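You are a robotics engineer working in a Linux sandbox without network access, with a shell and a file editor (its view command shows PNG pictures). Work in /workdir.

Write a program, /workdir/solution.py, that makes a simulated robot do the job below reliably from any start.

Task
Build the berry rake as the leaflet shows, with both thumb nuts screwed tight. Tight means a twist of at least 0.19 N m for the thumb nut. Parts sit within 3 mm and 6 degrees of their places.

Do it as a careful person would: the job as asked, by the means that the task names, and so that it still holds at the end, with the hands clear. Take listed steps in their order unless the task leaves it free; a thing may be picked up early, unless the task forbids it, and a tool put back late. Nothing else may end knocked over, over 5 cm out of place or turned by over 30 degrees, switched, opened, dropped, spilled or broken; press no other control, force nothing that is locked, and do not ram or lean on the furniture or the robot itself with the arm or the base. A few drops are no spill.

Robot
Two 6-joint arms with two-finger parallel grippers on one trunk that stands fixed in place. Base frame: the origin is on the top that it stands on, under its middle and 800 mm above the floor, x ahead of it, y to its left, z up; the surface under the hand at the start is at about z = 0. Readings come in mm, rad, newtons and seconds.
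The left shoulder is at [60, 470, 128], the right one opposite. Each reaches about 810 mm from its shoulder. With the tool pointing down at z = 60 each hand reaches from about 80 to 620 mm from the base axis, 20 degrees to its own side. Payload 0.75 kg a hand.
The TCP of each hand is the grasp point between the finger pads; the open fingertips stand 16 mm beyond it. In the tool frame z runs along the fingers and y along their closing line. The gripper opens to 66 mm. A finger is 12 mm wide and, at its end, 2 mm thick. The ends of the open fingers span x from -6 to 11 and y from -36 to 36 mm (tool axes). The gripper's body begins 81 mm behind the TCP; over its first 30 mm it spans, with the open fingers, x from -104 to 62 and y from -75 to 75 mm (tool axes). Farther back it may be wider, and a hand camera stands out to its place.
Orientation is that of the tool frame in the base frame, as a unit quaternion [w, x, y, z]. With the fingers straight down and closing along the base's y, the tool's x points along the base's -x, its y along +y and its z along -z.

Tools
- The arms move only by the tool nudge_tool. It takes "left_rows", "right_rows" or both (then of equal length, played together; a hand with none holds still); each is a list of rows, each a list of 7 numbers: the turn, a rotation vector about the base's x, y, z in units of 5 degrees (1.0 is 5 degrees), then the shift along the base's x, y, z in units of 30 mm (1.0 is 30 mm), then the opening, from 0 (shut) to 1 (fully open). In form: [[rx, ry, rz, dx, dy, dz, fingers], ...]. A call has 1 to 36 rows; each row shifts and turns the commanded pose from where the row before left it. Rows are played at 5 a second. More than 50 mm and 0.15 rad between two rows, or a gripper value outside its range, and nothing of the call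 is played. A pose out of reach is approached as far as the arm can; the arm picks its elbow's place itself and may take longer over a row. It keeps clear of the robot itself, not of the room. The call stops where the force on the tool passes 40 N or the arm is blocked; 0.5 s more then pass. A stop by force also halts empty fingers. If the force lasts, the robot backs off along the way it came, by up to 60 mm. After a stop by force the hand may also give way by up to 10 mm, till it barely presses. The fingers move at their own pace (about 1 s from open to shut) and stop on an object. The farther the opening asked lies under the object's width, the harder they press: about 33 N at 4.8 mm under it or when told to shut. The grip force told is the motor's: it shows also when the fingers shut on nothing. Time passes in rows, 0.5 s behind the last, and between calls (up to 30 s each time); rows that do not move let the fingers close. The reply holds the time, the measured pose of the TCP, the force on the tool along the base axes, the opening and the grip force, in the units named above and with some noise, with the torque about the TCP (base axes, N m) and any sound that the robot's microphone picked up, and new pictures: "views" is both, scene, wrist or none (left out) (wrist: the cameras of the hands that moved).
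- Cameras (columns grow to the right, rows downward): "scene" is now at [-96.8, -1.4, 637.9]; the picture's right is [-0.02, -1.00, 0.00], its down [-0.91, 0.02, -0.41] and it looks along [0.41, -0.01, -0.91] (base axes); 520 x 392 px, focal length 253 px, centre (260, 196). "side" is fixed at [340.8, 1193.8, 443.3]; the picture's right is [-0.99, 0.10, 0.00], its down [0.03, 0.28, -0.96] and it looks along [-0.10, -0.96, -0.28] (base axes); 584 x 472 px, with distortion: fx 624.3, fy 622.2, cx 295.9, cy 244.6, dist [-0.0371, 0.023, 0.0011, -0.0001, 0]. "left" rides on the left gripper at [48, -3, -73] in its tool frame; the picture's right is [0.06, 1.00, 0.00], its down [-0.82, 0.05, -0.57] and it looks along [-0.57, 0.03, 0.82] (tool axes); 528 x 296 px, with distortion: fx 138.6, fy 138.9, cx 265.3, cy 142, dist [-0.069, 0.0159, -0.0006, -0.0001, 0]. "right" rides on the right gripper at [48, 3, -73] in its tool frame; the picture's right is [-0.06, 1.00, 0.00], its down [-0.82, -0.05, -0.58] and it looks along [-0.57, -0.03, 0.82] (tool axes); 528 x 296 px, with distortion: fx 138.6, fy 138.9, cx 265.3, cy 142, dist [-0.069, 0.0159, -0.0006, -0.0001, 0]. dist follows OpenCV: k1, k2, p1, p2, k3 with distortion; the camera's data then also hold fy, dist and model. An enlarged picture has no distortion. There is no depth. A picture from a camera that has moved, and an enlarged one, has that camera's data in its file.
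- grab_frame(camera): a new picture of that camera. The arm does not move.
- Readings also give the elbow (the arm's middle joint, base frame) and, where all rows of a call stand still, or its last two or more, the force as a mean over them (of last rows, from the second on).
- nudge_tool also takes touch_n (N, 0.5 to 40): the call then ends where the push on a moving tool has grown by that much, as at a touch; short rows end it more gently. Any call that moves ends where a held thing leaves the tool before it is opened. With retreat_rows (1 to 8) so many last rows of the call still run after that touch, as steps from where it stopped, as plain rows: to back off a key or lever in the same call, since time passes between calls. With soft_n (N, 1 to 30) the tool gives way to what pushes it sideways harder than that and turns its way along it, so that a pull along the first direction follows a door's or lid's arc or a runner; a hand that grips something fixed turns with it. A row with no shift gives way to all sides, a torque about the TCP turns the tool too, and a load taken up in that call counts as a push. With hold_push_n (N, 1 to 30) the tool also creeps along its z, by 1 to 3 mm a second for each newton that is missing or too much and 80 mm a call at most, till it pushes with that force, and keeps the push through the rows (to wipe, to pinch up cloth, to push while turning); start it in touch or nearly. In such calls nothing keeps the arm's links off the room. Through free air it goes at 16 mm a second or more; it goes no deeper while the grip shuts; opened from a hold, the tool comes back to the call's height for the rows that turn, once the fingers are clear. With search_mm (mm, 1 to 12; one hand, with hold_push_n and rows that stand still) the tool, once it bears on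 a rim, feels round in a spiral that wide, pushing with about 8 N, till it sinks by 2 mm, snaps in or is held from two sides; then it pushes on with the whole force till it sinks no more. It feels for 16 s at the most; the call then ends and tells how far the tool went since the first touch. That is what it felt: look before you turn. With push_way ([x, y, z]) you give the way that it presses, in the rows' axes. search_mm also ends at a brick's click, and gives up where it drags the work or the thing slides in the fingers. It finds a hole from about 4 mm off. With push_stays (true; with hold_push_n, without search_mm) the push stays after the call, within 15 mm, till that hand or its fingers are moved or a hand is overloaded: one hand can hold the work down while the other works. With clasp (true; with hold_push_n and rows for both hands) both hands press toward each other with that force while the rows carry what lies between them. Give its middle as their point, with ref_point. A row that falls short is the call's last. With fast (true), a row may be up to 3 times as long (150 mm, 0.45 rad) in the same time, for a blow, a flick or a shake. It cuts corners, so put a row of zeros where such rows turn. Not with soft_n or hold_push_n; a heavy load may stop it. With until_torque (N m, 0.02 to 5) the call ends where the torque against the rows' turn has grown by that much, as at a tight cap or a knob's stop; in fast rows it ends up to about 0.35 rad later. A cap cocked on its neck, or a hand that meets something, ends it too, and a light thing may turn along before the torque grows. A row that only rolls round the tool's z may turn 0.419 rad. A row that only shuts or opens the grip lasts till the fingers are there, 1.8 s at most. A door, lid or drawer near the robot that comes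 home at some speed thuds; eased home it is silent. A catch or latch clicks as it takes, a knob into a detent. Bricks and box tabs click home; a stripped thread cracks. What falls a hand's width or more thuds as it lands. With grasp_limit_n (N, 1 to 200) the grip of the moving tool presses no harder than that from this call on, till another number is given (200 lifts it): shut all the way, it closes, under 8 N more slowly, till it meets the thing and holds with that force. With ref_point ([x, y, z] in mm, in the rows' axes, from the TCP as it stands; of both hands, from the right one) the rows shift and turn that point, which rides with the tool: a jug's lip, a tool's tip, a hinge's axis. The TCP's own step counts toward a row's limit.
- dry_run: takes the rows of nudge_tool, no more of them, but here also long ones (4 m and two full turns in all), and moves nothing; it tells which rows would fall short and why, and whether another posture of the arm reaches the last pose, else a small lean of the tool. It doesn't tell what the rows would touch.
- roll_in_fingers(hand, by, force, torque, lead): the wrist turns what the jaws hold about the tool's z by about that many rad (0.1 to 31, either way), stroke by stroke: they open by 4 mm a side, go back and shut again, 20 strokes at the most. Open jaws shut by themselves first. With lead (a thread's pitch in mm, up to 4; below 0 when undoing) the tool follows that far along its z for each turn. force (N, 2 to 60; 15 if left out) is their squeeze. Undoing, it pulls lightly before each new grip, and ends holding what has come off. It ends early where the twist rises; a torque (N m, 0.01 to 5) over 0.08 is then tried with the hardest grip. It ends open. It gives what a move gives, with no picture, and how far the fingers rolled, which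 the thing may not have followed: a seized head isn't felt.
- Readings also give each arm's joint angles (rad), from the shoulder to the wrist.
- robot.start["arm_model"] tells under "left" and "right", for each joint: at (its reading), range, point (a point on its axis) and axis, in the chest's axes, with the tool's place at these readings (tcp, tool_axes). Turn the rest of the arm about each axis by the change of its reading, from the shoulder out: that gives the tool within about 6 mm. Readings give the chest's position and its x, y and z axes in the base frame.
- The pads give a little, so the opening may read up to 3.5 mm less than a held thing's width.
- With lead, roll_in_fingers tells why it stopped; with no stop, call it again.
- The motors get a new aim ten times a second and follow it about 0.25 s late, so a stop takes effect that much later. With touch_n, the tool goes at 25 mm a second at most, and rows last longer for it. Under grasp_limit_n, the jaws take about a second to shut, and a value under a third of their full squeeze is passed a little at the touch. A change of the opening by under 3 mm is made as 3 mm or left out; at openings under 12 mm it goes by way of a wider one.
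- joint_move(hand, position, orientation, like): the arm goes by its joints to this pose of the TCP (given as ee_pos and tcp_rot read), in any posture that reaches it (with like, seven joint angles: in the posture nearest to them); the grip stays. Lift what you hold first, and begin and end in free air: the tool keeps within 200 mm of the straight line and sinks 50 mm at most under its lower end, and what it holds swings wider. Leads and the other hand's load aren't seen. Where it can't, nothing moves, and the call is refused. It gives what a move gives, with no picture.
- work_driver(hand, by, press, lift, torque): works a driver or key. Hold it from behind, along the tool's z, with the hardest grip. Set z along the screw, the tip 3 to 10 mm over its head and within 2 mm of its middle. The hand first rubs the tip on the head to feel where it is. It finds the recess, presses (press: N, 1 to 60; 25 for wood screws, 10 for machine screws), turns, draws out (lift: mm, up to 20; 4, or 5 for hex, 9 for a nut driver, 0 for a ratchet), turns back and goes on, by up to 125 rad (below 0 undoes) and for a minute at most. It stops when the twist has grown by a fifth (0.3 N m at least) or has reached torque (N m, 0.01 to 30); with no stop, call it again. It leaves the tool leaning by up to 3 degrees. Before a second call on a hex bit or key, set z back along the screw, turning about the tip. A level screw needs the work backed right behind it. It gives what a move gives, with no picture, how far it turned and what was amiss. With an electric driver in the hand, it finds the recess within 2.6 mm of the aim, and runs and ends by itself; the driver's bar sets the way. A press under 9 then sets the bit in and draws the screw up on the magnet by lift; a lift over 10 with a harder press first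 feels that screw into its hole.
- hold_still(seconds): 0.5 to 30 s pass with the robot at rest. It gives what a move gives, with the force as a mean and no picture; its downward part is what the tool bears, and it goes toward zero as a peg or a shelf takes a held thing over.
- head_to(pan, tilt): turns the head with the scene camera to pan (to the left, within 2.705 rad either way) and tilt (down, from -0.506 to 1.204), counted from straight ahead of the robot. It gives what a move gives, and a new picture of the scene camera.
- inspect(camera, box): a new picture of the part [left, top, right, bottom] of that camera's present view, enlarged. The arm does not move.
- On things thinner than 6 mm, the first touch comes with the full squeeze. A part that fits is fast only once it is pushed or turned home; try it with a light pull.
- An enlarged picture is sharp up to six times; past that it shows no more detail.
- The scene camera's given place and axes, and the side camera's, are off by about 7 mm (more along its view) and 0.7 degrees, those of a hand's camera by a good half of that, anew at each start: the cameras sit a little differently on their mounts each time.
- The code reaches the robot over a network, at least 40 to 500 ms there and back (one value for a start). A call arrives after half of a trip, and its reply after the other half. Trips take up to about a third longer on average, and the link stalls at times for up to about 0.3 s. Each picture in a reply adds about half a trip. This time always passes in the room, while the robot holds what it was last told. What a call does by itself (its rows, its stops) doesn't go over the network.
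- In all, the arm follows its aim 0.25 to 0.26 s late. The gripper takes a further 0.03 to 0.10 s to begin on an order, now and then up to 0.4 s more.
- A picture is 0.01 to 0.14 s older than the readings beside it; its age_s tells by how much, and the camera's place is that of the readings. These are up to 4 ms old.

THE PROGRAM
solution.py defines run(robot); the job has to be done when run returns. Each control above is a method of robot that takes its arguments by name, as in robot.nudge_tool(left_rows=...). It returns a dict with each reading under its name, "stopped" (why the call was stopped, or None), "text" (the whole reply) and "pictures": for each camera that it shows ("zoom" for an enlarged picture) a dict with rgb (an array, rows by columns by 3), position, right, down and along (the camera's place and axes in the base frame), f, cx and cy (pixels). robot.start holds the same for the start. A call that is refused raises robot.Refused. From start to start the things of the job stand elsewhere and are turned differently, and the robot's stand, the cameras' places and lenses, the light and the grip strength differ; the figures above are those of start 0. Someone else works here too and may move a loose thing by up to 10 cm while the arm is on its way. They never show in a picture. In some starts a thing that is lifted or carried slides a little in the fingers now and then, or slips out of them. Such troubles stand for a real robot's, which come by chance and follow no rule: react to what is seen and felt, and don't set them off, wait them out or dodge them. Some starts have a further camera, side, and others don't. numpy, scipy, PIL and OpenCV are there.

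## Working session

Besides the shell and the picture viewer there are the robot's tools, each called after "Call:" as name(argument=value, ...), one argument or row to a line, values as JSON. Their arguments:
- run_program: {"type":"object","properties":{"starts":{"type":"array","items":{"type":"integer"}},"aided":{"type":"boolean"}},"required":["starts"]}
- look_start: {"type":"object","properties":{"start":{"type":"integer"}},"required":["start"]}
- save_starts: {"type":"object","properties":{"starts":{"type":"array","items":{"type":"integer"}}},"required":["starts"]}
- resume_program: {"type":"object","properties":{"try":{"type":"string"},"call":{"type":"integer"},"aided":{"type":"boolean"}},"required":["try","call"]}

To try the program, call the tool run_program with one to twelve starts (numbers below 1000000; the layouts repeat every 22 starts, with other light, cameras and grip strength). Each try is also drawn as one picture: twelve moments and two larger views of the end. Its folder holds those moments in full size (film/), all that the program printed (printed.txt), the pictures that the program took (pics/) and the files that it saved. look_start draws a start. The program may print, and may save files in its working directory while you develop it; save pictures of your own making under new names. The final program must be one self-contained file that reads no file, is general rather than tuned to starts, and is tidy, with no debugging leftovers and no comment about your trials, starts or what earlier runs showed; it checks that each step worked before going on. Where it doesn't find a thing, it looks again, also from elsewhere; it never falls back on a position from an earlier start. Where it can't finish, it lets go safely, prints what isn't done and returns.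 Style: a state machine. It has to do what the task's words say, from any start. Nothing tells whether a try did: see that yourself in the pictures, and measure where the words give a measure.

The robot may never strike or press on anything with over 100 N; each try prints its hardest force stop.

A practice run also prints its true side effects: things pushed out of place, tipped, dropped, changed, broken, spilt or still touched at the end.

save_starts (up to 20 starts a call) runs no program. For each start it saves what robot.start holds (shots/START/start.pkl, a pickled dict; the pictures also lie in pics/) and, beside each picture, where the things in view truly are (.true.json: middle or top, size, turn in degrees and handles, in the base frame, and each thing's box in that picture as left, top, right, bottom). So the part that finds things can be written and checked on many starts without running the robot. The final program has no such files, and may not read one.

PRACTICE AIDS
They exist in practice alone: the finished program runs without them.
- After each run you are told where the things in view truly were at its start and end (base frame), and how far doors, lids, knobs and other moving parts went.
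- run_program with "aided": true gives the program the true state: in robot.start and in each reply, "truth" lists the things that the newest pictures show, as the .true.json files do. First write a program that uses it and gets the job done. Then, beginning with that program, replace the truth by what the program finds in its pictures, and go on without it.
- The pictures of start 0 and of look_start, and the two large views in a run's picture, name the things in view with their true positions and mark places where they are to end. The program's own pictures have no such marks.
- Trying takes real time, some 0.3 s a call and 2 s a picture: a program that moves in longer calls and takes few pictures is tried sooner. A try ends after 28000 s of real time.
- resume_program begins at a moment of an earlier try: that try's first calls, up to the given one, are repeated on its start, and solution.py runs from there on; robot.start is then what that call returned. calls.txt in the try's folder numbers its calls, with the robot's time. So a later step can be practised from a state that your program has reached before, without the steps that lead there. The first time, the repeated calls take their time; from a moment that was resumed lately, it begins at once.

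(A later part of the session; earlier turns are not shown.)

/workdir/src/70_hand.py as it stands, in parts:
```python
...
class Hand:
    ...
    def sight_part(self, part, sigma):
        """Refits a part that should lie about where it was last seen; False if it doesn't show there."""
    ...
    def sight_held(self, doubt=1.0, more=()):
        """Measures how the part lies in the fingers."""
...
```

```bash
cd /workdir && cat src/80_job.py dev/hooks.py dev/x1.py tools/sm.sh tools/lg.sh tools/mt.py dev/dv.py dev/t_plan.py
```

```text
# ---------------------------------------------------------------- the job

Step = namedtuple('Step', 'name parts seat')
SIDES, NUTS = ('near side', 'far side'), ('first nut', 'second nut')
STEPS = (Step('comb', ('comb',), COMB_SEAT),
         Step('right side', SIDES, SIDE_SEATS['right']), Step('left side', SIDES, SIDE_SEATS['left']),
         Step('gate', ('gate',), GATE_SEAT), Step('top board', ('top',), TOP_SEAT), Step('handle', ('handle',), HANDLE_SEAT),
         Step('right nut', NUTS, NUT_SEATS['right']), Step('left nut', NUTS, NUT_SEATS['left']))


class State(Enum):
    SURVEY = auto()
    CALIBRATE = auto()
    CHOOSE = auto()
    LOCATE = auto()
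    PLAN = auto()
    PICK = auto()
    SET_DOWN = auto()
    FIT = auto()
    VERIFY = auto()
    SCREW = auto()
    RECOVER = auto()
    FINISH = auto()
    END = auto()


class Job:
    """The state machine; each state is the method of its name and returns the next state."""
    PATIENCE = 4

    def __init__(self, robot):
        self.link, self.world = Link(robot), World()
        self.head = Head(self.link, self.world)
        self.hands = {name: Hand(Arm(self.link, name), self.world) for name in ('right', 'left')}
        self.number = self.transfer = None
        self.setbacks = 0

    def run(self, state=State.SURVEY):
        while state is not State.END:
            try:
                state = getattr(self, state.name.lower())()
            except (Setback, self.link.robot.Refused) as trouble:
                print('%s: %s' % (state.name.lower(), trouble))
                self.setbacks += 1
                state = State.RECOVER if self.setbacks <= self.PATIENCE and self.number is not None else State.END

    @property
    def step(self):
        return STEPS[self.number]

    @property
    def hand(self):
        return self.hands[self.transfer.arm.name]

    def fitted(self, step):
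        """The part that sits at this step's seat, if any."""
        for name in step.parts:
            part = self.world.parts[name]
            if part.seat is not None and np.allclose(part.seat[:3, 3], step.seat[:3, 3], atol=1):
                return part
        return None

    def done(self, step):
        part = self.fitted(step)
        return part is not None and (part.tight or part.shape is not NUT)

    def candidates(self):
        """The parts that may serve for the present step."""
        taken = [self.fitted(step) for step in STEPS[:self.number]]
        return [self.world.parts[name] for name in self.step.parts if self.world.parts[name] not in taken]

    def park(self, but=None):
        for hand in self.hands.values():
            if hand is not but:
                hand.park()

    def survey(self):
        self.park()
        self.head.find_board()
        for name in ('comb',) + NUTS:
            self.world.parts[name].T = self.head.search(self.world.parts[name])
        return State.CALIBRATE

    def calibrate(self):
        for hand in reversed(self.hands.values()):
            hand.calibrate()
            hand.park()
        return State.CHOOSE

    def choose(self):
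        number = next((n for n, step in enumerate(STEPS) if not self.done(step)), None)
        if number != self.number:
            self.number, self.setbacks = number, 0
        if number is None:
            return State.FINISH
        return State.LOCATE if self.fitted(self.step) is None else State.SCREW

    def locate(self):
        """Makes sure of where the parts for this step lie, and of the loose ones that could be in their way."""
        self.park()
        wanted = self.candidates()
        loose = [self.world.parts[name] for name in NUTS if self.number < 3]
        missing = []
        for part in wanted + loose:
            if part.seat is None:
                seen = None if part.T is None else self.head.confirm(part, part.T, spread(2, 2, 2, 2))
                if seen is None:
                    part.T = None
                    missing.append(part)
        for part in missing:
            part.T = self.head.search(part)
        if all(part.T is None for part in wanted):
            raise Setback('no %s is to be seen' % self.step.name)
        return State.PLAN

    def plan(self):
        world = self.world
        planner = Planner(world, [hand.arm for hand in self.hands.values()])
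        wanted = [part for part in self.candidates() if part.T is not None]
        blocking = [part for part in world.parts.values()
                    if part.loose() and part not in wanted and part.shape is NUT and world.in_the_way(part, part.T)]
        self.transfer = blocking and planner.aside(blocking[0]) or planner.step(wanted, self.step.seat)
        if self.transfer is None:
            raise Setback('no grip serves for the %s' % self.step.name)
        return State.PICK

    def pick(self):
        self.park(but=self.hand)
        if not self.hand.approach(self.transfer):
            return State.PLAN
        self.hand.pick(self.transfer)
        return State.SET_DOWN if self.transfer.seat is None else State.FIT

    def set_down(self):
        self.hand.set_down(self.transfer)
        return State.CHOOSE

    def fit(self):
        (self.hand.slot_in if self.transfer.part.shape is SIDE else self.hand.fit_on)(self.transfer.seat)
        self.hand.let_go()
        return State.VERIFY

    def verify(self):
        part, seat = self.transfer.part, self.transfer.seat
        off = self.hand.check_seated(part, shifted(seat, z=part.kind.proud))
        distance, turn = np.linalg.norm(off[3:]), np.degrees(np.linalg.norm(off[:3]))
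        print('the %s sits %.1f mm and %.1f degrees off its place' % (part.name, distance, turn))
        if distance > 2.5 or turn > (8 if part.shape is NUT else 4):
            raise Setback('the %s is not home' % part.name)
        part.seat = seat
        return State.CHOOSE

    def screw(self):
        nut = self.fitted(self.step)
        able = [hand for hand in self.hands.values() if hand.nut_grip(nut.seat, THREAD_LENGTH) is not None]
        if not able:
            raise Setback('no hand reaches the %s' % self.step.name)
        hand = min(able, key=lambda hand: np.linalg.norm(hand.arm.tool[:3, 3] - nut.middle()))
        self.park(but=hand)
        hand.run_down(nut)
        hand.tighten(nut, TIGHT + (0.04 if self.setbacks == 0 else 0.015))
        hand.let_go()
        off = hand.check_seated(nut, nut.seat)
        print('the %s is tight, %.1f mm over its place' % (self.step.name, off[5]))
        if off[5] > 1.5:
            raise Setback('the %s has stuck short of the handle' % self.step.name)
        nut.tight = True
        return State.CHOOSE

    def recover(self):
        """Gets the hands clear, finds the rake again and goes on with what is still held."""
        for hand in self.hands.values():
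            if not hand.parked():
                hand.draw_back()
        self.park()
        self.head.find_rake()
        if self.transfer is None or self.hand.arm.held is None:
            return State.CHOOSE
        return State.SET_DOWN if self.transfer.seat is None else State.FIT

    def finish(self):
        self.park()
        return State.END


def run(robot):
    Job(robot).run()


# ======== DEV HOOKS
import pickle, sys, time, os
from PIL import Image
_LOG = open('log.txt', 'w'); _N = [0, 0]; _JOB = [None]; _TRUTH = {}
def log(*a):
    j = _JOB[0]
    print('[%d %.0f]' % (_N[0], j.link.readings['clock'] if j else 0), *a, file=_LOG, flush=True)
np.set_printoptions(suppress=True, linewidth=200, precision=2)
def tw(t): return np.r_[np.degrees(t[:3]), t[3:]].round(2)
_print = print
def print(*a, **k):
    if 'file' in k: return _print(*a, **k)
    log('PRINT', *a)
    if not str(a[0]).startswith('the ') or LOUD: _print('[%d]' % _N[0], *a)
LOUD = False
_call = Link.call
def call(self, tool, **k):
    _N[0] += 1
    r = _call(self, tool, **k)
    t = r.get('truth')
    if t:
        for x in (t if isinstance(t, list) else t['things']): _TRUTH.setdefault(_N[0], []).append(x)
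    if r.get('stopped'): log('STOPPED', tool, r['stopped'])
    if tool not in ('nudge_tool', 'inspect', 'head_to', 'grab_frame') or 'ound' in r['text']: log('TEXT', tool, {a: b for a, b in k.items() if 'rows' not in a}, ' / '.join(l for l in r['text'].split('\n') if not l.startswith(('left_', 'right_', 'chest', 'head', 'clock')))[:400])
    return r
Link.call = call
def _overlay(view, group, T, occ, name):
    im = (255 * (view.rgb / 255) ** 0.7).astype(np.uint8); s = 1.5
    im = cv2.resize(im, None, fx=s, fy=s, interpolation=cv2.INTER_CUBIC)
    o = Outline(view, group, T, occ, 900)
    for u, v in o.at(T)[1] if len(o.P) else ():
        cv2.circle(im, (int(((u + .5) * s - .5) * 16), int(((v + .5) * s - .5) * 16)), 12, (0, 255, 0), -1, cv2.LINE_AA, 4)
    Image.fromarray(im).save(name, quality=88)
_search = Fitter.search
def search(self, *a, **k):
    f = _search(self, *a, **k); who = sys._getframe(1).f_code.co_name; _N[1] += 1
    name = 'f%03d_%s.jpg' % (_N[1], who)
    log('  fit', name, 'match %.2f n %d' % (f.match, f.count), tw(twist_between(self.guess, f.T, self.pivot)))
    _overlay(self.views[0], self.group, f.T, self.occluders, name)
    return f
Fitter.search = search
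_identify = identify
def identify(view, part, point, world):
    f = _identify(view, part, point, world); _N[1] += 1; name = 'f%03d_identify.jpg' % _N[1]
    if f.T is not None:
        log('  identify', name, part.name, 'match %.2f n %d' % (f.match, f.count), apply(f.T, part.shape.middle), 'yaw %.0f tilt %.0f' % (yaw_of(f.T), tilt_of(f.T)))
        _overlay(view, [(part.shape, np.eye(4))], f.T, [], name)
    return f
_settle = Arm.settle
def settle(self, goal, within, points=((TIP_X, 0, TIP_Z),), *a, **k):
    n = _N[0]; r = _settle(self, goal, within, points, *a, **k)
    if not r or _N[0] - n > 3 or min(within) < 0.8: log('  settle', r, _N[0] - n, (apply(self.tool, points) - apply(goal, points)).round(1).tolist())
    return r
_drive = Arm.drive; _DR = open('drives.pkl', 'wb')
def drive(self, path, chosen=None, *a, **k):
    q0, aim0, s0 = self.q, self.aim, self.slack; r = _drive(self, path, chosen, *a, **k)
    pickle.dump(dict(arm=self.name, n=_N[0], who=sys._getframe(2).f_code.co_name, q0=q0, q1=self.q, want=path[-1], rows=len(path), chosen=chosen, s0=s0, aim0=aim0, aim1=self.aim, play=self._play(), F=self.force), _DR); _DR.flush()
    return r
Arm.drive = drive
Arm.settle = settle
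_move = Arm.move
def move(self, goal, *a, **k):
    before = self.tool; r = _move(self, goal, *a, **k)
    if sys._getframe(1).f_code.co_name in ('sink', 'slot_in'):
        log('    ', sys._getframe(1).f_code.co_name, '%.1f>%.1f' % (before[2, 3] - goal[2, 3], before[2, 3] - self.tool[2, 3]), tw(twist_between(goal, self.tool))[3:5].round(1), 'F', self.force.round(0))
    return r
Arm.move = move
_grip = Arm.grip
def grip(self, o, **k):
    r = _grip(self, o, **k)
    if sys._getframe(1).f_code.co_name == 'stroke': return r
    log('  grip %.1f -> %.1f force %.0f' % (o, r, self.link.readings[self.name + '_gripper_force'])); return r
Arm.grip = grip
_roll = Arm.roll
def roll(self, angle, *a, **k):
    q = self.q[5]; r = _roll(self, angle, *a, **k)
    if k.get('until_torque', 0) > 0.1 or r: log('  roll %.0f went %.0f' % (angle, np.degrees(self.q[5] - q)), k, 'M', self.link.readings[self.name + '_moment'][2], 'F', self.force, 'open', self.opening, 'z %.1f' % self.tool[2, 3], bool(r))
    return r
Arm.roll = roll
_ci = Hand.close_in
def close_in(self, nut):
    T = self.arm.tool; h = _ci(self, nut); log('  nut in tool', apply(inv(T), nut.middle()).round(1), 'h %.1f' % h); return h
Hand.close_in = close_in
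_mb = World.move_body
def move_body(self, T):
    _mb(self, T); log('  body', T[:3, 3].round(1), 'yaw %.1f tilt %.1f' % (yaw_of(T), tilt_of(T)))
World.move_body = move_body
def _dump(job, name):
    w = job.world
    d = dict(n=_N[0], state=name, number=job.number, board=w.board, body=w.body, corr=job.head.correction, whole=job.head.whole,
             parts={k: (p.T, p.seat, p.tight) for k, p in w.parts.items()}, start={k: v for k, v in job.link.robot.start.items() if k != 'truth'}, hands={})
    d['whole'] = None if d['whole'] is None else dict(vars(d['whole']))
    d['start']['pictures'] = {k: v for k, v in d['start']['pictures'].items() if k in ('left', 'right')}
    for k, h in job.hands.items():
        a = h.arm
        d['hands'][k] = dict(error=a.error, covariance=a.covariance, slack=a.slack, order=a.order, aim=a.aim, in_hand=a.in_hand, held=a.held and a.held.name, pinch=h.pinch and tuple(h.pinch))
    t = job.transfer
    d['transfer'] = t and (t.cost, t.part.name, t.arm.name, tuple(t.pinch), t.start, t.goal, t.seat)
    pickle.dump(d, open('state_%d.pkl' % _N[0], 'wb'))
def restore(robot, path):
    d = pickle.load(open(path, 'rb')); now = robot.start
    class R:
        start = d['start']; Refused = robot.Refused
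        def __getattr__(s, n): return getattr(robot, n)
    job = Job(R()); _JOB[0] = job; w = job.world; _N[0] = d['n']
    job.link.readings = now if 'left_ee_pos' in now else job.link.call('hold_still', seconds=0.5)
    job.number, w.board, w.body, job.head.correction = d['number'], d['board'], d['body'], d['corr']
    job.head.whole = View.__new__(View); vars(job.head.whole).update(d['whole'])
    for k, v in d['parts'].items(): w.parts[k].T, w.parts[k].seat, w.parts[k].tight = v
    for k, v in d['hands'].items():
        h = job.hands[k]; a = h.arm
        a.error, a.covariance, a.slack, a.order, a.aim, a.in_hand = (v[x] for x in ('error', 'covariance', 'slack', 'order', 'aim', 'in_hand'))
        a.held = v['held'] and w.parts[v['held']]; h.pinch = v['pinch'] and Pinch(*v['pinch']); a.read()
    t = d['transfer']
    job.transfer = t and Transfer(t[0], w.parts[t[1]], job.hands[t[2]].arm, Pinch(*t[3]), *t[4:])
    return job, State[d['state'].upper()]
for _s in State:
    if _s is not State.END:
        def _wrap(name, f):
            def g(self):
                _JOB[0] = self
                t = self.transfer
                log('==', name.upper(), '' if name not in ('pick',) else '%s %s cost %.1f lean %.0f yaw %.0f ->' % (t.part.name, t.arm.name, t.cost, np.degrees(np.arccos(-t.pinch.tool[2, 2])), yaw_of(t.start @ t.pinch.tool @ pose(ry=180))) + str(t.goal[:3, 3]))
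                if name in ('locate', 'pick', 'fit', 'screw', 'recover', 'set_down', 'verify', 'finish'): _dump(self, name)
                return f(self)
            return g
        setattr(Job, _s.name.lower(), _wrap(_s.name.lower(), getattr(Job, _s.name.lower())))
def run(robot):
    job = Job(robot); _JOB[0] = job
    arm = job.hands['right'].arm; link = job.link
    arm.aim[:3, :3] = np.diag([-1., 1, -1])
    for y in (-300, -60):
        arm.move(grasp(330, y, 250, 120), 30); arm.send([])
        arm.move(grasp(330, y, 200, 120), 10); arm.grip(31)
        log('aim-q', np.degrees(np.linalg.solve(arm.chain(arm.q)[1], twist_between(arm.chain(arm.q)[0], arm.aim))))
        for k in range(4):
            q, T = arm.q, arm.tool; t = link.readings['clock']
            arm.roll(60 * (-1) ** k, 7.5 if k < 2 else 15, rest=0)
            log(k, np.degrees(arm.q - q), (arm.tool - T)[:3, 3], link.readings['right_moment'], '%.1f s' % (link.readings['clock'] - t))
#!/bin/bash
# sm.sh run : one summary per start
for d in /workdir/runs/$1*; do echo "## $(basename $d) $(tail -1 $d/calls.txt | cut -d' ' -f1-3) $(grep -o 'force [1-9][0-9]' $d/log.txt | head -1)"
grep "== PICK\|PRINT\|== FINISH" $d/log.txt | sed 's/^\[\([0-9]*\) [0-9]*\] /\1 /; s/== PICK \(.*\) \(right\|left\) cost \([0-9.]*\) lean \([0-9]*\).*/\1:\2\/\3\/\4/; s/^[0-9]* PRINT the .* sits \(.*\) mm and \(.*\) degrees.*/(\1,\2)/; s/PRINT the \(.*\) nut is tight, \(.*\) mm.*/TIGHT\2/; s/PRINT /!!/; s/:right/:R/; s/:left/:L/; s/\/0.0\/0$//; s/first //; s/second //' | tr '\n' ' '; echo; done
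#!/bin/bash
# lg.sh run [from-pattern] : compact log
sed -n "/${2:-.}/,\$p" /workdir/runs/$1*/log.txt | grep -v "confirm\|CHOOSE\|LOCATE\|== PLAN" | sed 's/match /m/; s/\.jpg//; s/  */ /g; s/\[ /[/g; s/^\[\([0-9]*\) [0-9]*\]/\1/; s/ fit f/ f/; s/sight_//' | cut -c1-${W:-130}
import sys,glob
from PIL import Image, ImageDraw
# mt.py run cols scale numbers...
run,cols,s=sys.argv[1],int(sys.argv[2]),float(sys.argv[3])
d=glob.glob(f'/workdir/runs/{run}*')[0]
fs=[glob.glob(f'{d}/f{int(n):03d}_*')[0] if n.isdigit() else glob.glob(f'{d}/{n}')[0] for n in sys.argv[4:]]
ims=[Image.open(f).convert('RGB') for f in fs]; ims=[i.resize((int(i.width*s),int(i.height*s)),Image.LANCZOS) for i in ims]
w=max(i.width for i in ims);h=max(i.height for i in ims)
W=Image.new('RGB',(w*cols,h*((len(ims)+cols-1)//cols)))
for k,(i,f) in enumerate(zip(ims,fs)):
    ImageDraw.Draw(i).text((3,3),f.split('/')[-1][:-4],fill=(255,0,255)); W.paste(i,(w*(k%cols),h*(k//cols)))
W.save('/tmp/o.png')
import json,glob,pickle,time,sys,os
from PIL import Image
for f in sorted(glob.glob('/workdir/src/[1-5]*.py')): exec(open(f).read())
def load(path):
    path=path.replace('.png','')
    p=json.load(open(path+'.json')); p['rgb']=np.array(Image.open(path+'.png').convert('RGB')); return p
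def overlay(view,items,occ=(),s=2,gamma=0.7):
    im=(255*(view.rgb/255)**gamma).astype(np.uint8); im=cv2.resize(im,None,fx=s,fy=s,interpolation=cv2.INTER_CUBIC)
    for n,(g,T) in enumerate(items):
        g=[(g,np.eye(4))] if isinstance(g,Shape) else g
        others=[(sh,TT@pl) for m,(gg,TT) in enumerate(items) if m!=n for sh,pl in ([(gg,np.eye(4))] if isinstance(gg,Shape) else gg)]
        o=Outline(view,g,T,list(occ)+others,5000)
        for u,v in o.at(T)[1]:
            cv2.circle(im,(int(((u+.5)*s-.5)*16),int(((v+.5)*s-.5)*16)),14,[(0,255,0),(0,255,255),(255,0,255)][n%3],-1,cv2.LINE_AA,4)
    return im
def tile(ims,cols,out='/tmp/o.png'):
    w=max(i.shape[1] for i in ims);h=max(i.shape[0] for i in ims)
    W=np.zeros((h*((len(ims)+cols-1)//cols),w*cols,3),np.uint8)
    for k,i in enumerate(ims): W[h*(k//cols):h*(k//cols)+i.shape[0],w*(k%cols):w*(k%cols)+i.shape[1]]=i
    Image.fromarray(W).save(out)
def tw(t): return np.r_[np.degrees(t[:3]),t[3:]].round(2)
np.set_printoptions(suppress=True,linewidth=200,precision=2)
exec(open('/workdir/dev/dv.py').read()); exec(open('/workdir/src/60_plan.py').read())
class R: pass
r=R(); r.start=pickle.load(open('/workdir/shots/0/start.pkl','rb'))
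link=Link(r); arms=[Arm(link,n) for n in('right','left')]
YB={0:-55,3:-55,4:-55,6:-55,14:-55,15:-55,2:-105,5:-155,7:-155,8:-155,17:-155,18:-155,9:-205,13:-205}
def lean(p): return np.degrees(np.arccos(-p.tool[2,2]))
for s in map(int,sys.argv[1:]):
    yb=YB.get(s,-255); ts={}
    for f in glob.glob(f'/workdir/shots/{s}/pics/*.true.json'):
        j=json.load(open(f)); j=j if isinstance(j,list) else j['things']
        for t in j:
            if t['name'] in('thumb nut','steel comb'): ts[tuple(t['centre'])]=t
    w=World(); w.lay_out(pose(298,yb)); nuts=[w.parts['first nut'],w.parts['second nut']]; k=0
    for t in ts.values():
        if t['name']=='steel comb':
            T=pose(*t['centre'],rz=t['yaw']+90)@pose(ry=-t.get('tilt',0))@pose(*-COMB.middle); w.parts['comb'].T=T
        else:
            nuts[k].T=pose(*t['centre'],ry=t.get('tilt',0),rz=149 if s==5 else 55 if s==9 else 180)@pose(z=-8); k+=1
    for a in arms: a.calibrated=a.name=='right'
    out=[]; t0=time.time()
    for names,seat in ((['comb'],COMB_SEAT),(['near side','far side'],SIDE_SEATS['right']),(['near side','far side'],SIDE_SEATS['left']),(['gate'],GATE_SEAT),(['top'],TOP_SEAT),(['handle'],HANDLE_SEAT),(['first nut','second nut'],NUT_SEATS['right']),(['first nut','second nut'],NUT_SEATS['left'])):
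        for n in range(3):
            parts=[w.parts[x] for x in names if w.parts[x].T is not None and not getattr(w.parts[x],'done',0)]
            if not parts: out.append('?'); break
            try: p=Planner(w,arms).step(parts,seat)
            except Setback as e: out.append(names[0]+' FAIL'); break
            p.arm.calibrated=True; p.part.T=p.goal; p.part.seat=p.seat
            done=p.seat is not None and np.allclose(p.seat[:3,3],seat[:3,3])
            if p.cost>3.5 or not done or p.arm.name=='left': out.append('%s:%s%.1f/L%d%s'%(p.part.name,p.arm.name[0],p.cost,lean(p.pinch),'' if done else '>%d,%d'%tuple(p.goal[:2,3])))
            if done: p.part.done=1; break
    print(s,yb,' '.join(out),'t%.0f'%(time.time()-t0))
```

```bash
cd /workdir && tools/sm.sh 021; ls runs/021_start22 | head -30; ls runs/021_start22/pics; cat runs/021_start22/log.txt | cut -c1-160 | head -40
```

```text
## 021_start20 913 1309.2 s force 33
82 comb:R/2.7/15 (1.2,1.0) 125 near side:R/3.3/15 (0.6,0.3) 175 far side:L/4.9/30 (0.2,0.3) 215 gate:R (0.8,1.0) 253 top:R/3.3/0 (0.5,0.2) 312 handle:R (1.1,0.1) 378 nut:R 393 !!pick: the fingers did not get round the nut 400 nut:R (0.3,0.3) 630 TIGHT-0.1 634 nut:L 664 nut:R 676 !!fit: the right arm was stopped: stopped in row 6 (right hand): the held thing left the tool; the commanded pose is now the measured one 684 nut:R (0.7,0.1) 751 !!screw: the fingers shut to 0.0 mm on the nut 910 TIGHT0.4 910 == FINISH  
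## 021_start21 918 1150.4 s force 33
82 comb:R/3.0/15 (0.8,0.9) 126 near side:R/0.2/0 (0.9,0.4) 175 far side:R/1.3/0 (1.0,0.7) 252 gate:R (1.8,0.4) 319 top:R/3.3/0 (0.9,0.4) 371 handle:R (1.1,0.2) 432 nut:R (0.7,0.4) 661 !!screw: the nut is not on its stud 690 TIGHT0.2 694 nut:R (1.4,0.1) 915 TIGHT0.3 915 == FINISH  
## 021_start22 126 163.7 s 
90 !!locate: no comb is to be seen 99 !!locate: no comb is to be seen 108 !!locate: no comb is to be seen 117 !!locate: no comb is to be seen 126 !!locate: no comb is to be seen 
## 021_start24 114 142.8 s 
86 !!locate: no comb is to be seen 93 !!locate: no comb is to be seen 100 !!locate: no comb is to be seen 107 !!locate: no comb is to be seen 114 !!locate: no comb is to be seen 
## 021_start27 417 475.2 s force 27
82 comb:R (1.0,0.7) 135 near side:R/3.7/15 (0.1,0.5) 185 far side:L/4.5/30 (0.3,0.4) 233 gate:R (1.6,0.4) 278 top:R/3.3/0 (0.9,0.3) 356 handle:R (1.4,1.0) 405 nut:R/0.5/0 405 !!pick: no clear way 408 nut:R/0.5/0 408 !!pick: no clear way 411 nut:R/0.5/0 411 !!pick: no clear way 414 nut:R/0.5/0 414 !!pick: no clear way 417 nut:R/0.5/0 417 !!pick: no clear way 
## 021_start28 736 1189.2 s force 33
82 comb:L/2.7/15 (1.5,1.6) 135 near side:L (1.1,0.7) 189 near side:R/0.1/0 (1.0,0.4) 238 far side:L (1.1,0.4) 292 gate:R/0.3/0 (1.7,0.1) 330 top:R/3.3/0 (0.5,0.3) 398 handle:R (0.7,0.1) 470 nut:L 498 nut:R/1.0/0 (0.2,0.1) 724 TIGHT-0.5 728 !!plan: no grip serves for the left nut 730 !!plan: no grip serves for the left nut 732 !!plan: no grip serves for the left nut 734 !!plan: no grip serves for the left nut 736 !!plan: no grip serves for the left nut 
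## 021_start31 137 224.9 s force 33
82 comb:R/2.8/15 101 !!pick: the comb does not show in the fingers 110 !!fit: the comb does not show in the fingers 119 !!fit: the comb does not show in the fingers 128 !!fit: the comb does not show in the fingers 137 !!fit: the comb does not show in the fingers 
## 021_start34 129 213.2 s 
83 comb:R 86 !!pick: the comb is not where it was 93 comb:R 96 !!pick: the comb is not where it was 104 comb:R 107 !!pick: the comb is not where it was 115 comb:R 118 !!pick: the comb is not where it was 126 comb:R 129 !!pick: the comb is not where it was 
calls.txt
drives.pkl
f001_find_board.jpg
f002_find_board.jpg
f003_identify.jpg
f004_identify.jpg
f005_identify.jpg
f006_identify.jpg
f007_identify.jpg
f008_identify.jpg
f009_sight_fingers.jpg
f010_calibrate.jpg
f011_calibrate.jpg
f012_calibrate.jpg
f013_calibrate.jpg
f014_calibrate.jpg
f015_calibrate.jpg
f016_sight_fingers.jpg
f017_calibrate.jpg
f018_calibrate.jpg
f019_calibrate.jpg
f020_calibrate.jpg
f021_calibrate.jpg
f022_calibrate.jpg
f023_calibrate.jpg
f024_confirm.jpg
f025_confirm.jpg
f026_identify.jpg
f027_identify.jpg
f028_identify.jpg
000_left.json
000_left.png
000_right.json
000_right.png
000_scene.json
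000_scene.png
000_side.json
000_side.png
006_scene.json
006_scene.png
007_zoom.json
007_zoom.png
008_zoom.json
008_zoom.png
009_zoom.json
009_zoom.png
010_zoom.json
010_zoom.png
011_zoom.json
011_zoom.png
012_zoom.json
012_zoom.png
013_zoom.json
013_zoom.png
015_zoom.json
015_zoom.png
016_zoom.json
016_zoom.png
017_zoom.json
017_zoom.png
018_zoom.json
018_zoom.png
019_zoom.json
019_zoom.png
020_zoom.json
020_zoom.png
021_zoom.json
021_zoom.png
022_zoom.json
022_zoom.png
028_zoom.json
028_zoom.png
033_zoom.json
033_zoom.png
038_zoom.json
038_zoom.png
044_zoom.json
044_zoom.png
049_zoom.json
049_zoom.png
055_zoom.json
055_zoom.png
060_zoom.json
060_zoom.png
066_zoom.json
066_zoom.png
071_zoom.json
071_zoom.png
076_zoom.json
076_zoom.png
082_zoom.json
082_zoom.png
087_zoom.json
087_zoom.png
092_zoom.json
092_zoom.png
097_zoom.json
097_zoom.png
102_zoom.json
102_zoom.png
103_zoom.json
103_zoom.png
104_zoom.json
104_zoom.png
105_zoom.json
105_zoom.png
106_zoom.json
106_zoom.png
107_zoom.json
107_zoom.png
108_zoom.json
108_zoom.png
109_zoom.json
109_zoom.png
111_zoom.json
111_zoom.png
112_zoom.json
112_zoom.png
113_zoom.json
113_zoom.png
114_zoom.json
114_zoom.png
115_zoom.json
115_zoom.png
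116_zoom.json
116_zoom.png
117_zoom.json
117_zoom.png
118_zoom.json
118_zoom.png
119_zoom.json
119_zoom.png
121_zoom.json
121_zoom.png
122_zoom.json
122_zoom.png
123_zoom.json
123_zoom.png
124_zoom.json
124_zoom.png
125_zoom.json
125_zoom.png
126_zoom.json
126_zoom.png
127_zoom.json
127_zoom.png
128_zoom.json
128_zoom.png
129_zoom.json
129_zoom.png
131_zoom.json
131_zoom.png
132_zoom.json
132_zoom.png
133_zoom.json
133_zoom.png
134_zoom.json
134_zoom.png
135_zoom.json
135_zoom.png
136_zoom.json
136_zoom.png
137_zoom.json
137_zoom.png
138_zoom.json
138_zoom.png
139_zoom.json
139_zoom.png
141_zoom.json
141_zoom.png
142_zoom.json
142_zoom.png
143_zoom.json
143_zoom.png
144_zoom.json
144_zoom.png
145_zoom.json
145_zoom.png
146_zoom.json
146_zoom.png
147_zoom.json
147_zoom.png
148_zoom.json
148_zoom.png
149_zoom.json
149_zoom.png
[0 0] == SURVEY 
[7 11]   fit f001_find_board.jpg match 0.53 n 686 [ 0.18  0.3  -0.06 -7.93  9.76 14.98]
[7 11]   fit f002_find_board.jpg match 0.57 n 1728 [-0.15  0.03  0.   -0.76  0.47  1.1 ]
[10 11]   identify f003_identify.jpg comb match 0.42 n 1039 [225.24 169.19  22.82] yaw -4 tilt 1
[11 11]   identify f004_identify.jpg comb match 0.09 n 709 [ 227.55 -203.93   17.18] yaw -179 tilt 4
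[12 11]   identify f005_identify.jpg comb match 0.10 n 644 [418.4  246.16   3.03] yaw -60 tilt 6
[13 11]   identify f006_identify.jpg comb match 0.16 n 403 [373.9  240.16  21.77] yaw 94 tilt 8
[16 11]   identify f007_identify.jpg first nut match 0.80 n 62 [268.3  350.31   6.26] yaw -1 tilt 1
[19 11]   identify f008_identify.jpg second nut match 0.83 n 61 [236.61 -69.2   19.54] yaw -0 tilt 0
[19 11] == CALIBRATE 
[20 11]   fit f009_sight_fingers.jpg match 0.66 n 80 [ 0.14 -0.54 -0.37  5.53  2.49 -1.22]
[24 28]   fit f010_calibrate.jpg match 0.66 n 634 [ 0.93 -0.85 -1.27  0.2   2.15 -0.19]
[28 35]   fit f011_calibrate.jpg match 0.62 n 651 [ 0.13  0.33  0.03 -1.01 -0.86 -0.23]
[32 40]   fit f012_calibrate.jpg match 0.69 n 551 [-0.01  0.13 -0.09 -1.17 -0.4  -0.27]
[37 47]   fit f013_calibrate.jpg match 0.61 n 811 [ 0.14  0.05 -0.01  0.58 -0.33  0.3 ]
[41 54]   fit f014_calibrate.jpg match 0.58 n 633 [-0.04 -0.2  -0.02 -0.21  0.37 -0.28]
[46 61]   fit f015_calibrate.jpg match 0.59 n 554 [-0.04 -0.    0.09 -0.27  0.48 -0.25]
[50 69]   fit f016_sight_fingers.jpg match 0.66 n 71 [-0.13 -0.04 -0.12 10.22  0.42 -6.14]
[54 77]   fit f017_calibrate.jpg match 0.61 n 609 [-1.94 -3.72  1.88  1.03  2.99 -3.15]
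[58 83]   fit f018_calibrate.jpg match 0.62 n 773 [-0.17 -0.36 -0.04 -1.49  1.25 -0.46]
[62 88]   fit f019_calibrate.jpg match 0.61 n 455 [ 0.17 -0.19 -0.12  0.15  0.2   0.17]
[67 96]   fit f020_calibrate.jpg match 0.70 n 756 [-0.19 -0.31 -0.09 -0.52 -0.8   0.17]
[71 105]   fit f021_calibrate.jpg match 0.61 n 701 [-0.33  0.11 -0.16  0.1  -0.32 -0.57]
[75 111]   fit f022_calibrate.jpg match 0.65 n 635 [-0.09 -0.07 -0.01  0.35  0.17  0.06]
[79 118]   fit f023_calibrate.jpg match 0.62 n 692 [-0.13 -0.11  0.03 -0.22  0.2  -0.05]
[82 127] == CHOOSE 
[82 127] == LOCATE 
[83 127]   fit f024_confirm.jpg match 0.79 n 62 [ 0.06  0.17 -0.09 -0.01  0.04 -0.08]
[84 127]   fit f025_confirm.jpg match 0.83 n 61 [ 0.04  0.03 -0.03 -0.01 -0.04 -0.07]
[87 127]   identify f026_identify.jpg comb match 0.41 n 1032 [227.34 169.85  20.06] yaw -4 tilt 2
[88 127]   identify f027_identify.jpg comb match 0.09 n 714 [ 227.64 -203.57   17.05] yaw -178 tilt 5
[89 127]   identify f028_identify.jpg comb match 0.11 n 673 [433.7  259.9    6.67] yaw 81 tilt 20
[90 127]   identify f029_identify.jpg comb match 0.15 n 213 [380.82 204.44  17.57] yaw 81 tilt 5
[90 127] PRINT locate: no comb is to be seen
[90 127] == RECOVER 
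[91 127]   fit f030_find_rake.jpg match 0.62 n 857 [-0.   -0.   -0.    0.18 -0.05 -0.07]
[91 127]   body [333.2 -56.1  13. ] yaw -0.1 tilt 0.0
[91 127] == CHOOSE 
[91 127] == LOCATE 
[92 127]   fit f031_confirm.jpg match 0.79 n 62 [ 0.04  0.14 -0.09 -0.01  0.03 -0.08]
```

```bash
cd /workdir && grep identify runs/021_start24/log.txt | head -8; python3 - <<'E'
from PIL import Image
fs=['runs/021_start22/f003_identify.jpg','runs/021_start22/pics/010_zoom.png','runs/021_start24/f003_identify.jpg','runs/021_start24/pics/010_zoom.png']
W=Image.new('RGB',(1560,1176))
for k,f in enumerate(fs): W.paste(Image.open(f).convert('RGB').resize((780,588),Image.LANCZOS),(780*(k%2),588*(k//2)))
W.save('/tmp/o.png')
E
```

```text
[10 11]   identify f003_identify.jpg comb match 0.09 n 786 [ 215.23 -260.94   19.16] yaw 90 tilt 9
[11 11]   identify f004_identify.jpg comb match 0.12 n 616 [425.21 195.34   5.67] yaw 81 tilt 18
[14 11]   identify f005_identify.jpg first nut match 0.85 n 60 [313.45 279.15   6.62] yaw -1 tilt 0
[17 11]   identify f006_identify.jpg second nut match 0.82 n 60 [163.01 159.8    7.08] yaw -1 tilt 0
[85 121]   identify f024_identify.jpg comb match 0.10 n 795 [ 215.24 -261.05   19.19] yaw 90 tilt 9
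[86 121]   identify f025_identify.jpg comb match 0.11 n 600 [425.59 190.14   4.67] yaw -79 tilt 19
[92 121]   identify f029_identify.jpg comb match 0.10 n 781 [ 215.95 -261.04   17.66] yaw 90 tilt 9
[93 121]   identify f030_identify.jpg comb match 0.12 n 605 [424.38 189.5    6.06] yaw -80 tilt 19
```

View /tmp/o.png

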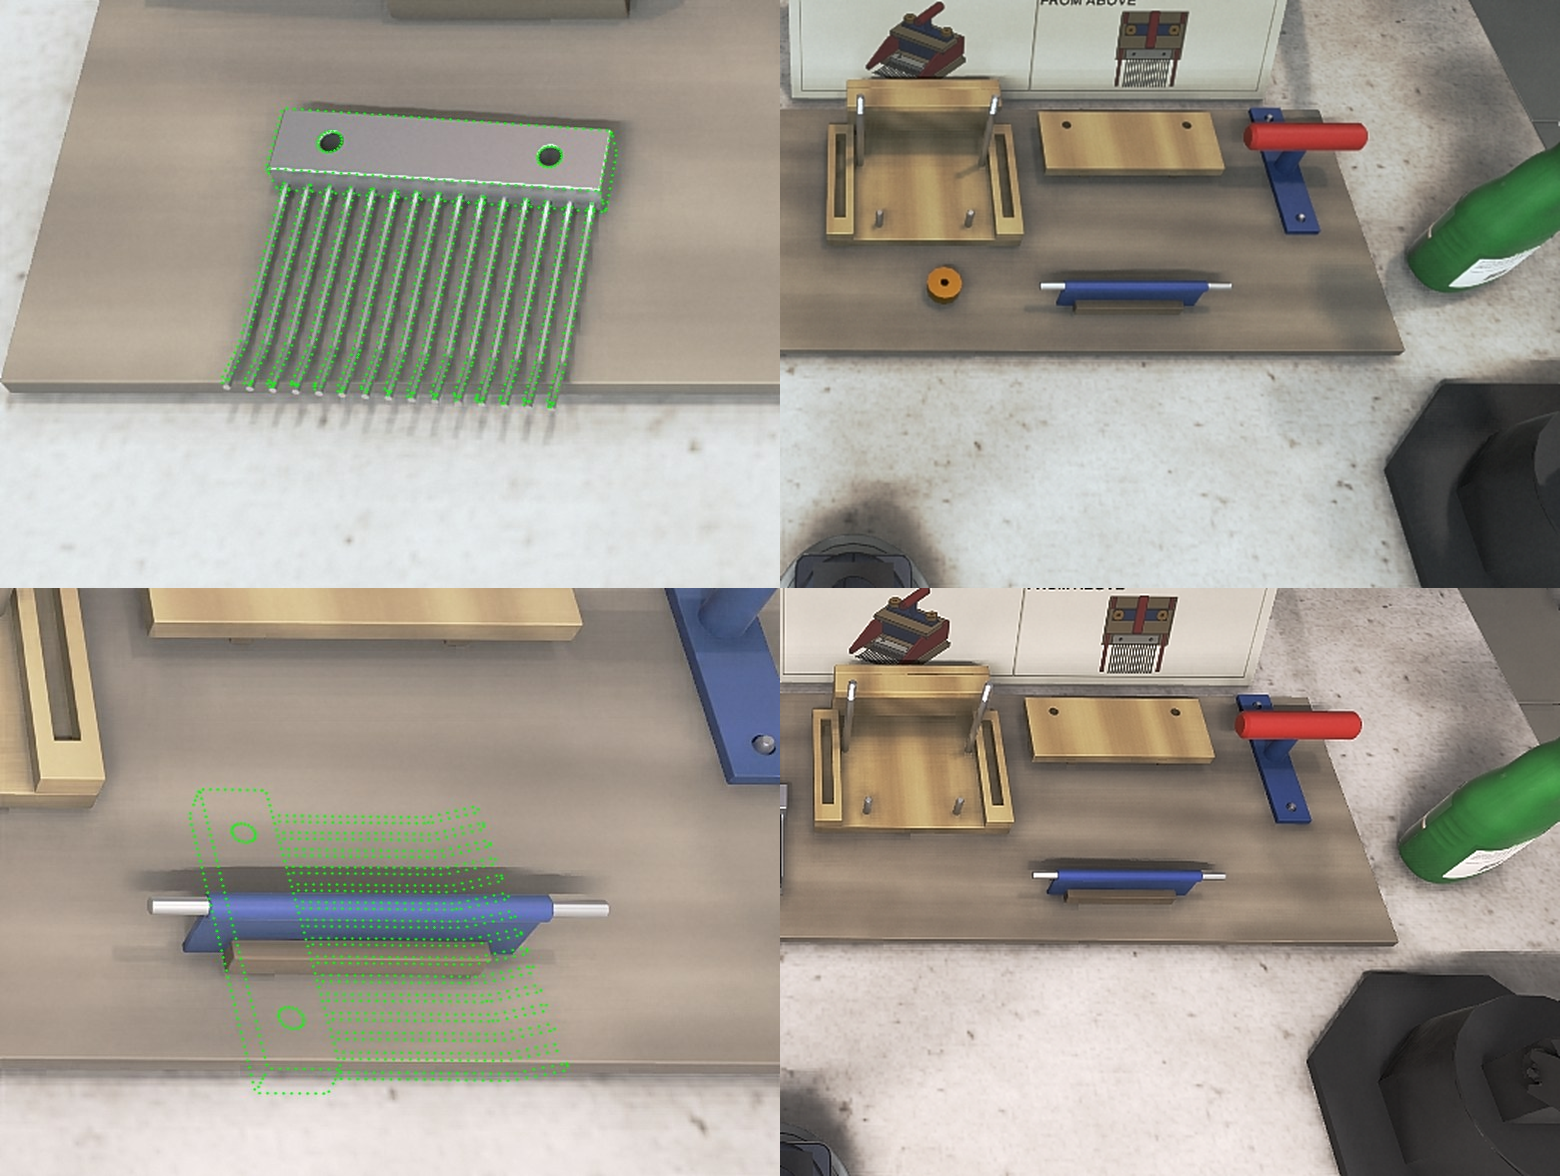

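```bash
cd /workdir && grep -A12 "== PICK" runs/021_start31/log.txt | head -24 | cut -c1-150;  grep "identify\|sight_part\|confirm" runs/021_start34/log.txt | head -12 | cut -c1-150; python3 - <<'E'
from PIL import Image
import glob
g=lambda p: sorted(glob.glob(p))[0]
fs=['runs/021_start24/pics/008_zoom.png',g('runs/021_start31/f*sight_held.jpg'),'runs/021_start34/f003_identify.jpg',g('runs/021_start34/f*sight_part.jpg')]
W=Image.new('RGB',(1560,1176))
for k,f in enumerate(fs):
    im=Image.open(f).convert('RGB'); W.paste(im.resize((780,780*im.height//im.width),Image.LANCZOS),(780*(k%2),588*(k//2)))
W.save('/tmp/o.png')
E
```

```text
[82 122] == PICK comb right cost 2.8 lean 15 yaw 90 ->[ 276.42 -204.21   23.  ]
[85 131]   fit f024_sight_part.jpg match 0.60 n 828 [-0.91  1.2  -0.34  2.88 -0.6  -2.13]
[87 134]   fit f025_sight_part.jpg match 0.50 n 729 [ 0.97  0.31  0.06 -0.16  0.65 -0.67]
[98 148]   settle True 8 [[-0.3, -0.1, -0.3]]
[99 150]   grip 0.0 -> 21.3 force 33
[101 152]   fit f026_sight_held.jpg match 0.41 n 548 [-0.71  0.59  0.03 -0.13 -0.69  0.29]
[101 152] PRINT pick: the comb does not show in the fingers
[101 152] == RECOVER 
[106 162]   fit f027_find_rake.jpg match 0.62 n 966 [-0.04 -0.05 -0.03  0.07 -0.19 -0.09]
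[106 162]   body [ 320.  -204.7   13. ] yaw -0.4 tilt 0.0
[106 162] == FIT 
[110 170]   fit f028_sight_held.jpg match 0.40 n 1063 [-0.86  0.23 -0.06 -0.05 -0.87  0.61]
[110 170] PRINT fit: the comb does not show in the fingers
[10 9]   identify f003_identify.jpg comb match 0.46 n 1032 [ 137.11 -116.55    6.29] yaw -97 tilt 0
[13 9]   identify f004_identify.jpg first nut match 0.81 n 63 [284.62  -0.8   19.8 ] yaw -0 tilt 0
[16 9]   identify f005_identify.jpg second nut match 0.86 n 63 [318.92 104.44   6.58] yaw 0 tilt 0
[81 127]   fit f021_confirm.jpg match 0.44 n 992 [-0.37 -0.07 -0.01 -0.06 -0.1   0.08]
[82 127]   fit f022_confirm.jpg match 0.80 n 63 [-0.06  0.1  -0.01 -0.    0.    0.  ]
[83 127]   fit f023_confirm.jpg match 0.83 n 63 [ 0.04  0.08  0.01  0.01  0.01 -0.04]
[86 135]   fit f024_sight_part.jpg match 0.36 n 773 [ 1.69  0.21  0.81  1.57 -2.2   1.5 ]
[91 144]   fit f026_confirm.jpg match 0.45 n 1000 [-0.48 -0.08 -0.08 -0.04 -0.23 -0.03]
[92 144]   fit f027_confirm.jpg match 0.80 n 63 [-0.04  0.08 -0.02  0.03 -0.03 -0.04]
[93 144]   fit f028_confirm.jpg match 0.84 n 63 [ 0.06  0.06  0.01  0.02  0.01 -0.05]
[96 154]   fit f029_sight_part.jpg match 0.36 n 770 [ 2.17 -1.01  0.55  1.53 -2.72  1.96]
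[102 164]   fit f031_confirm.jpg match 0.44 n 1000 [-0.37 -0.14  0.    0.03 -0.17 -0.21]
```

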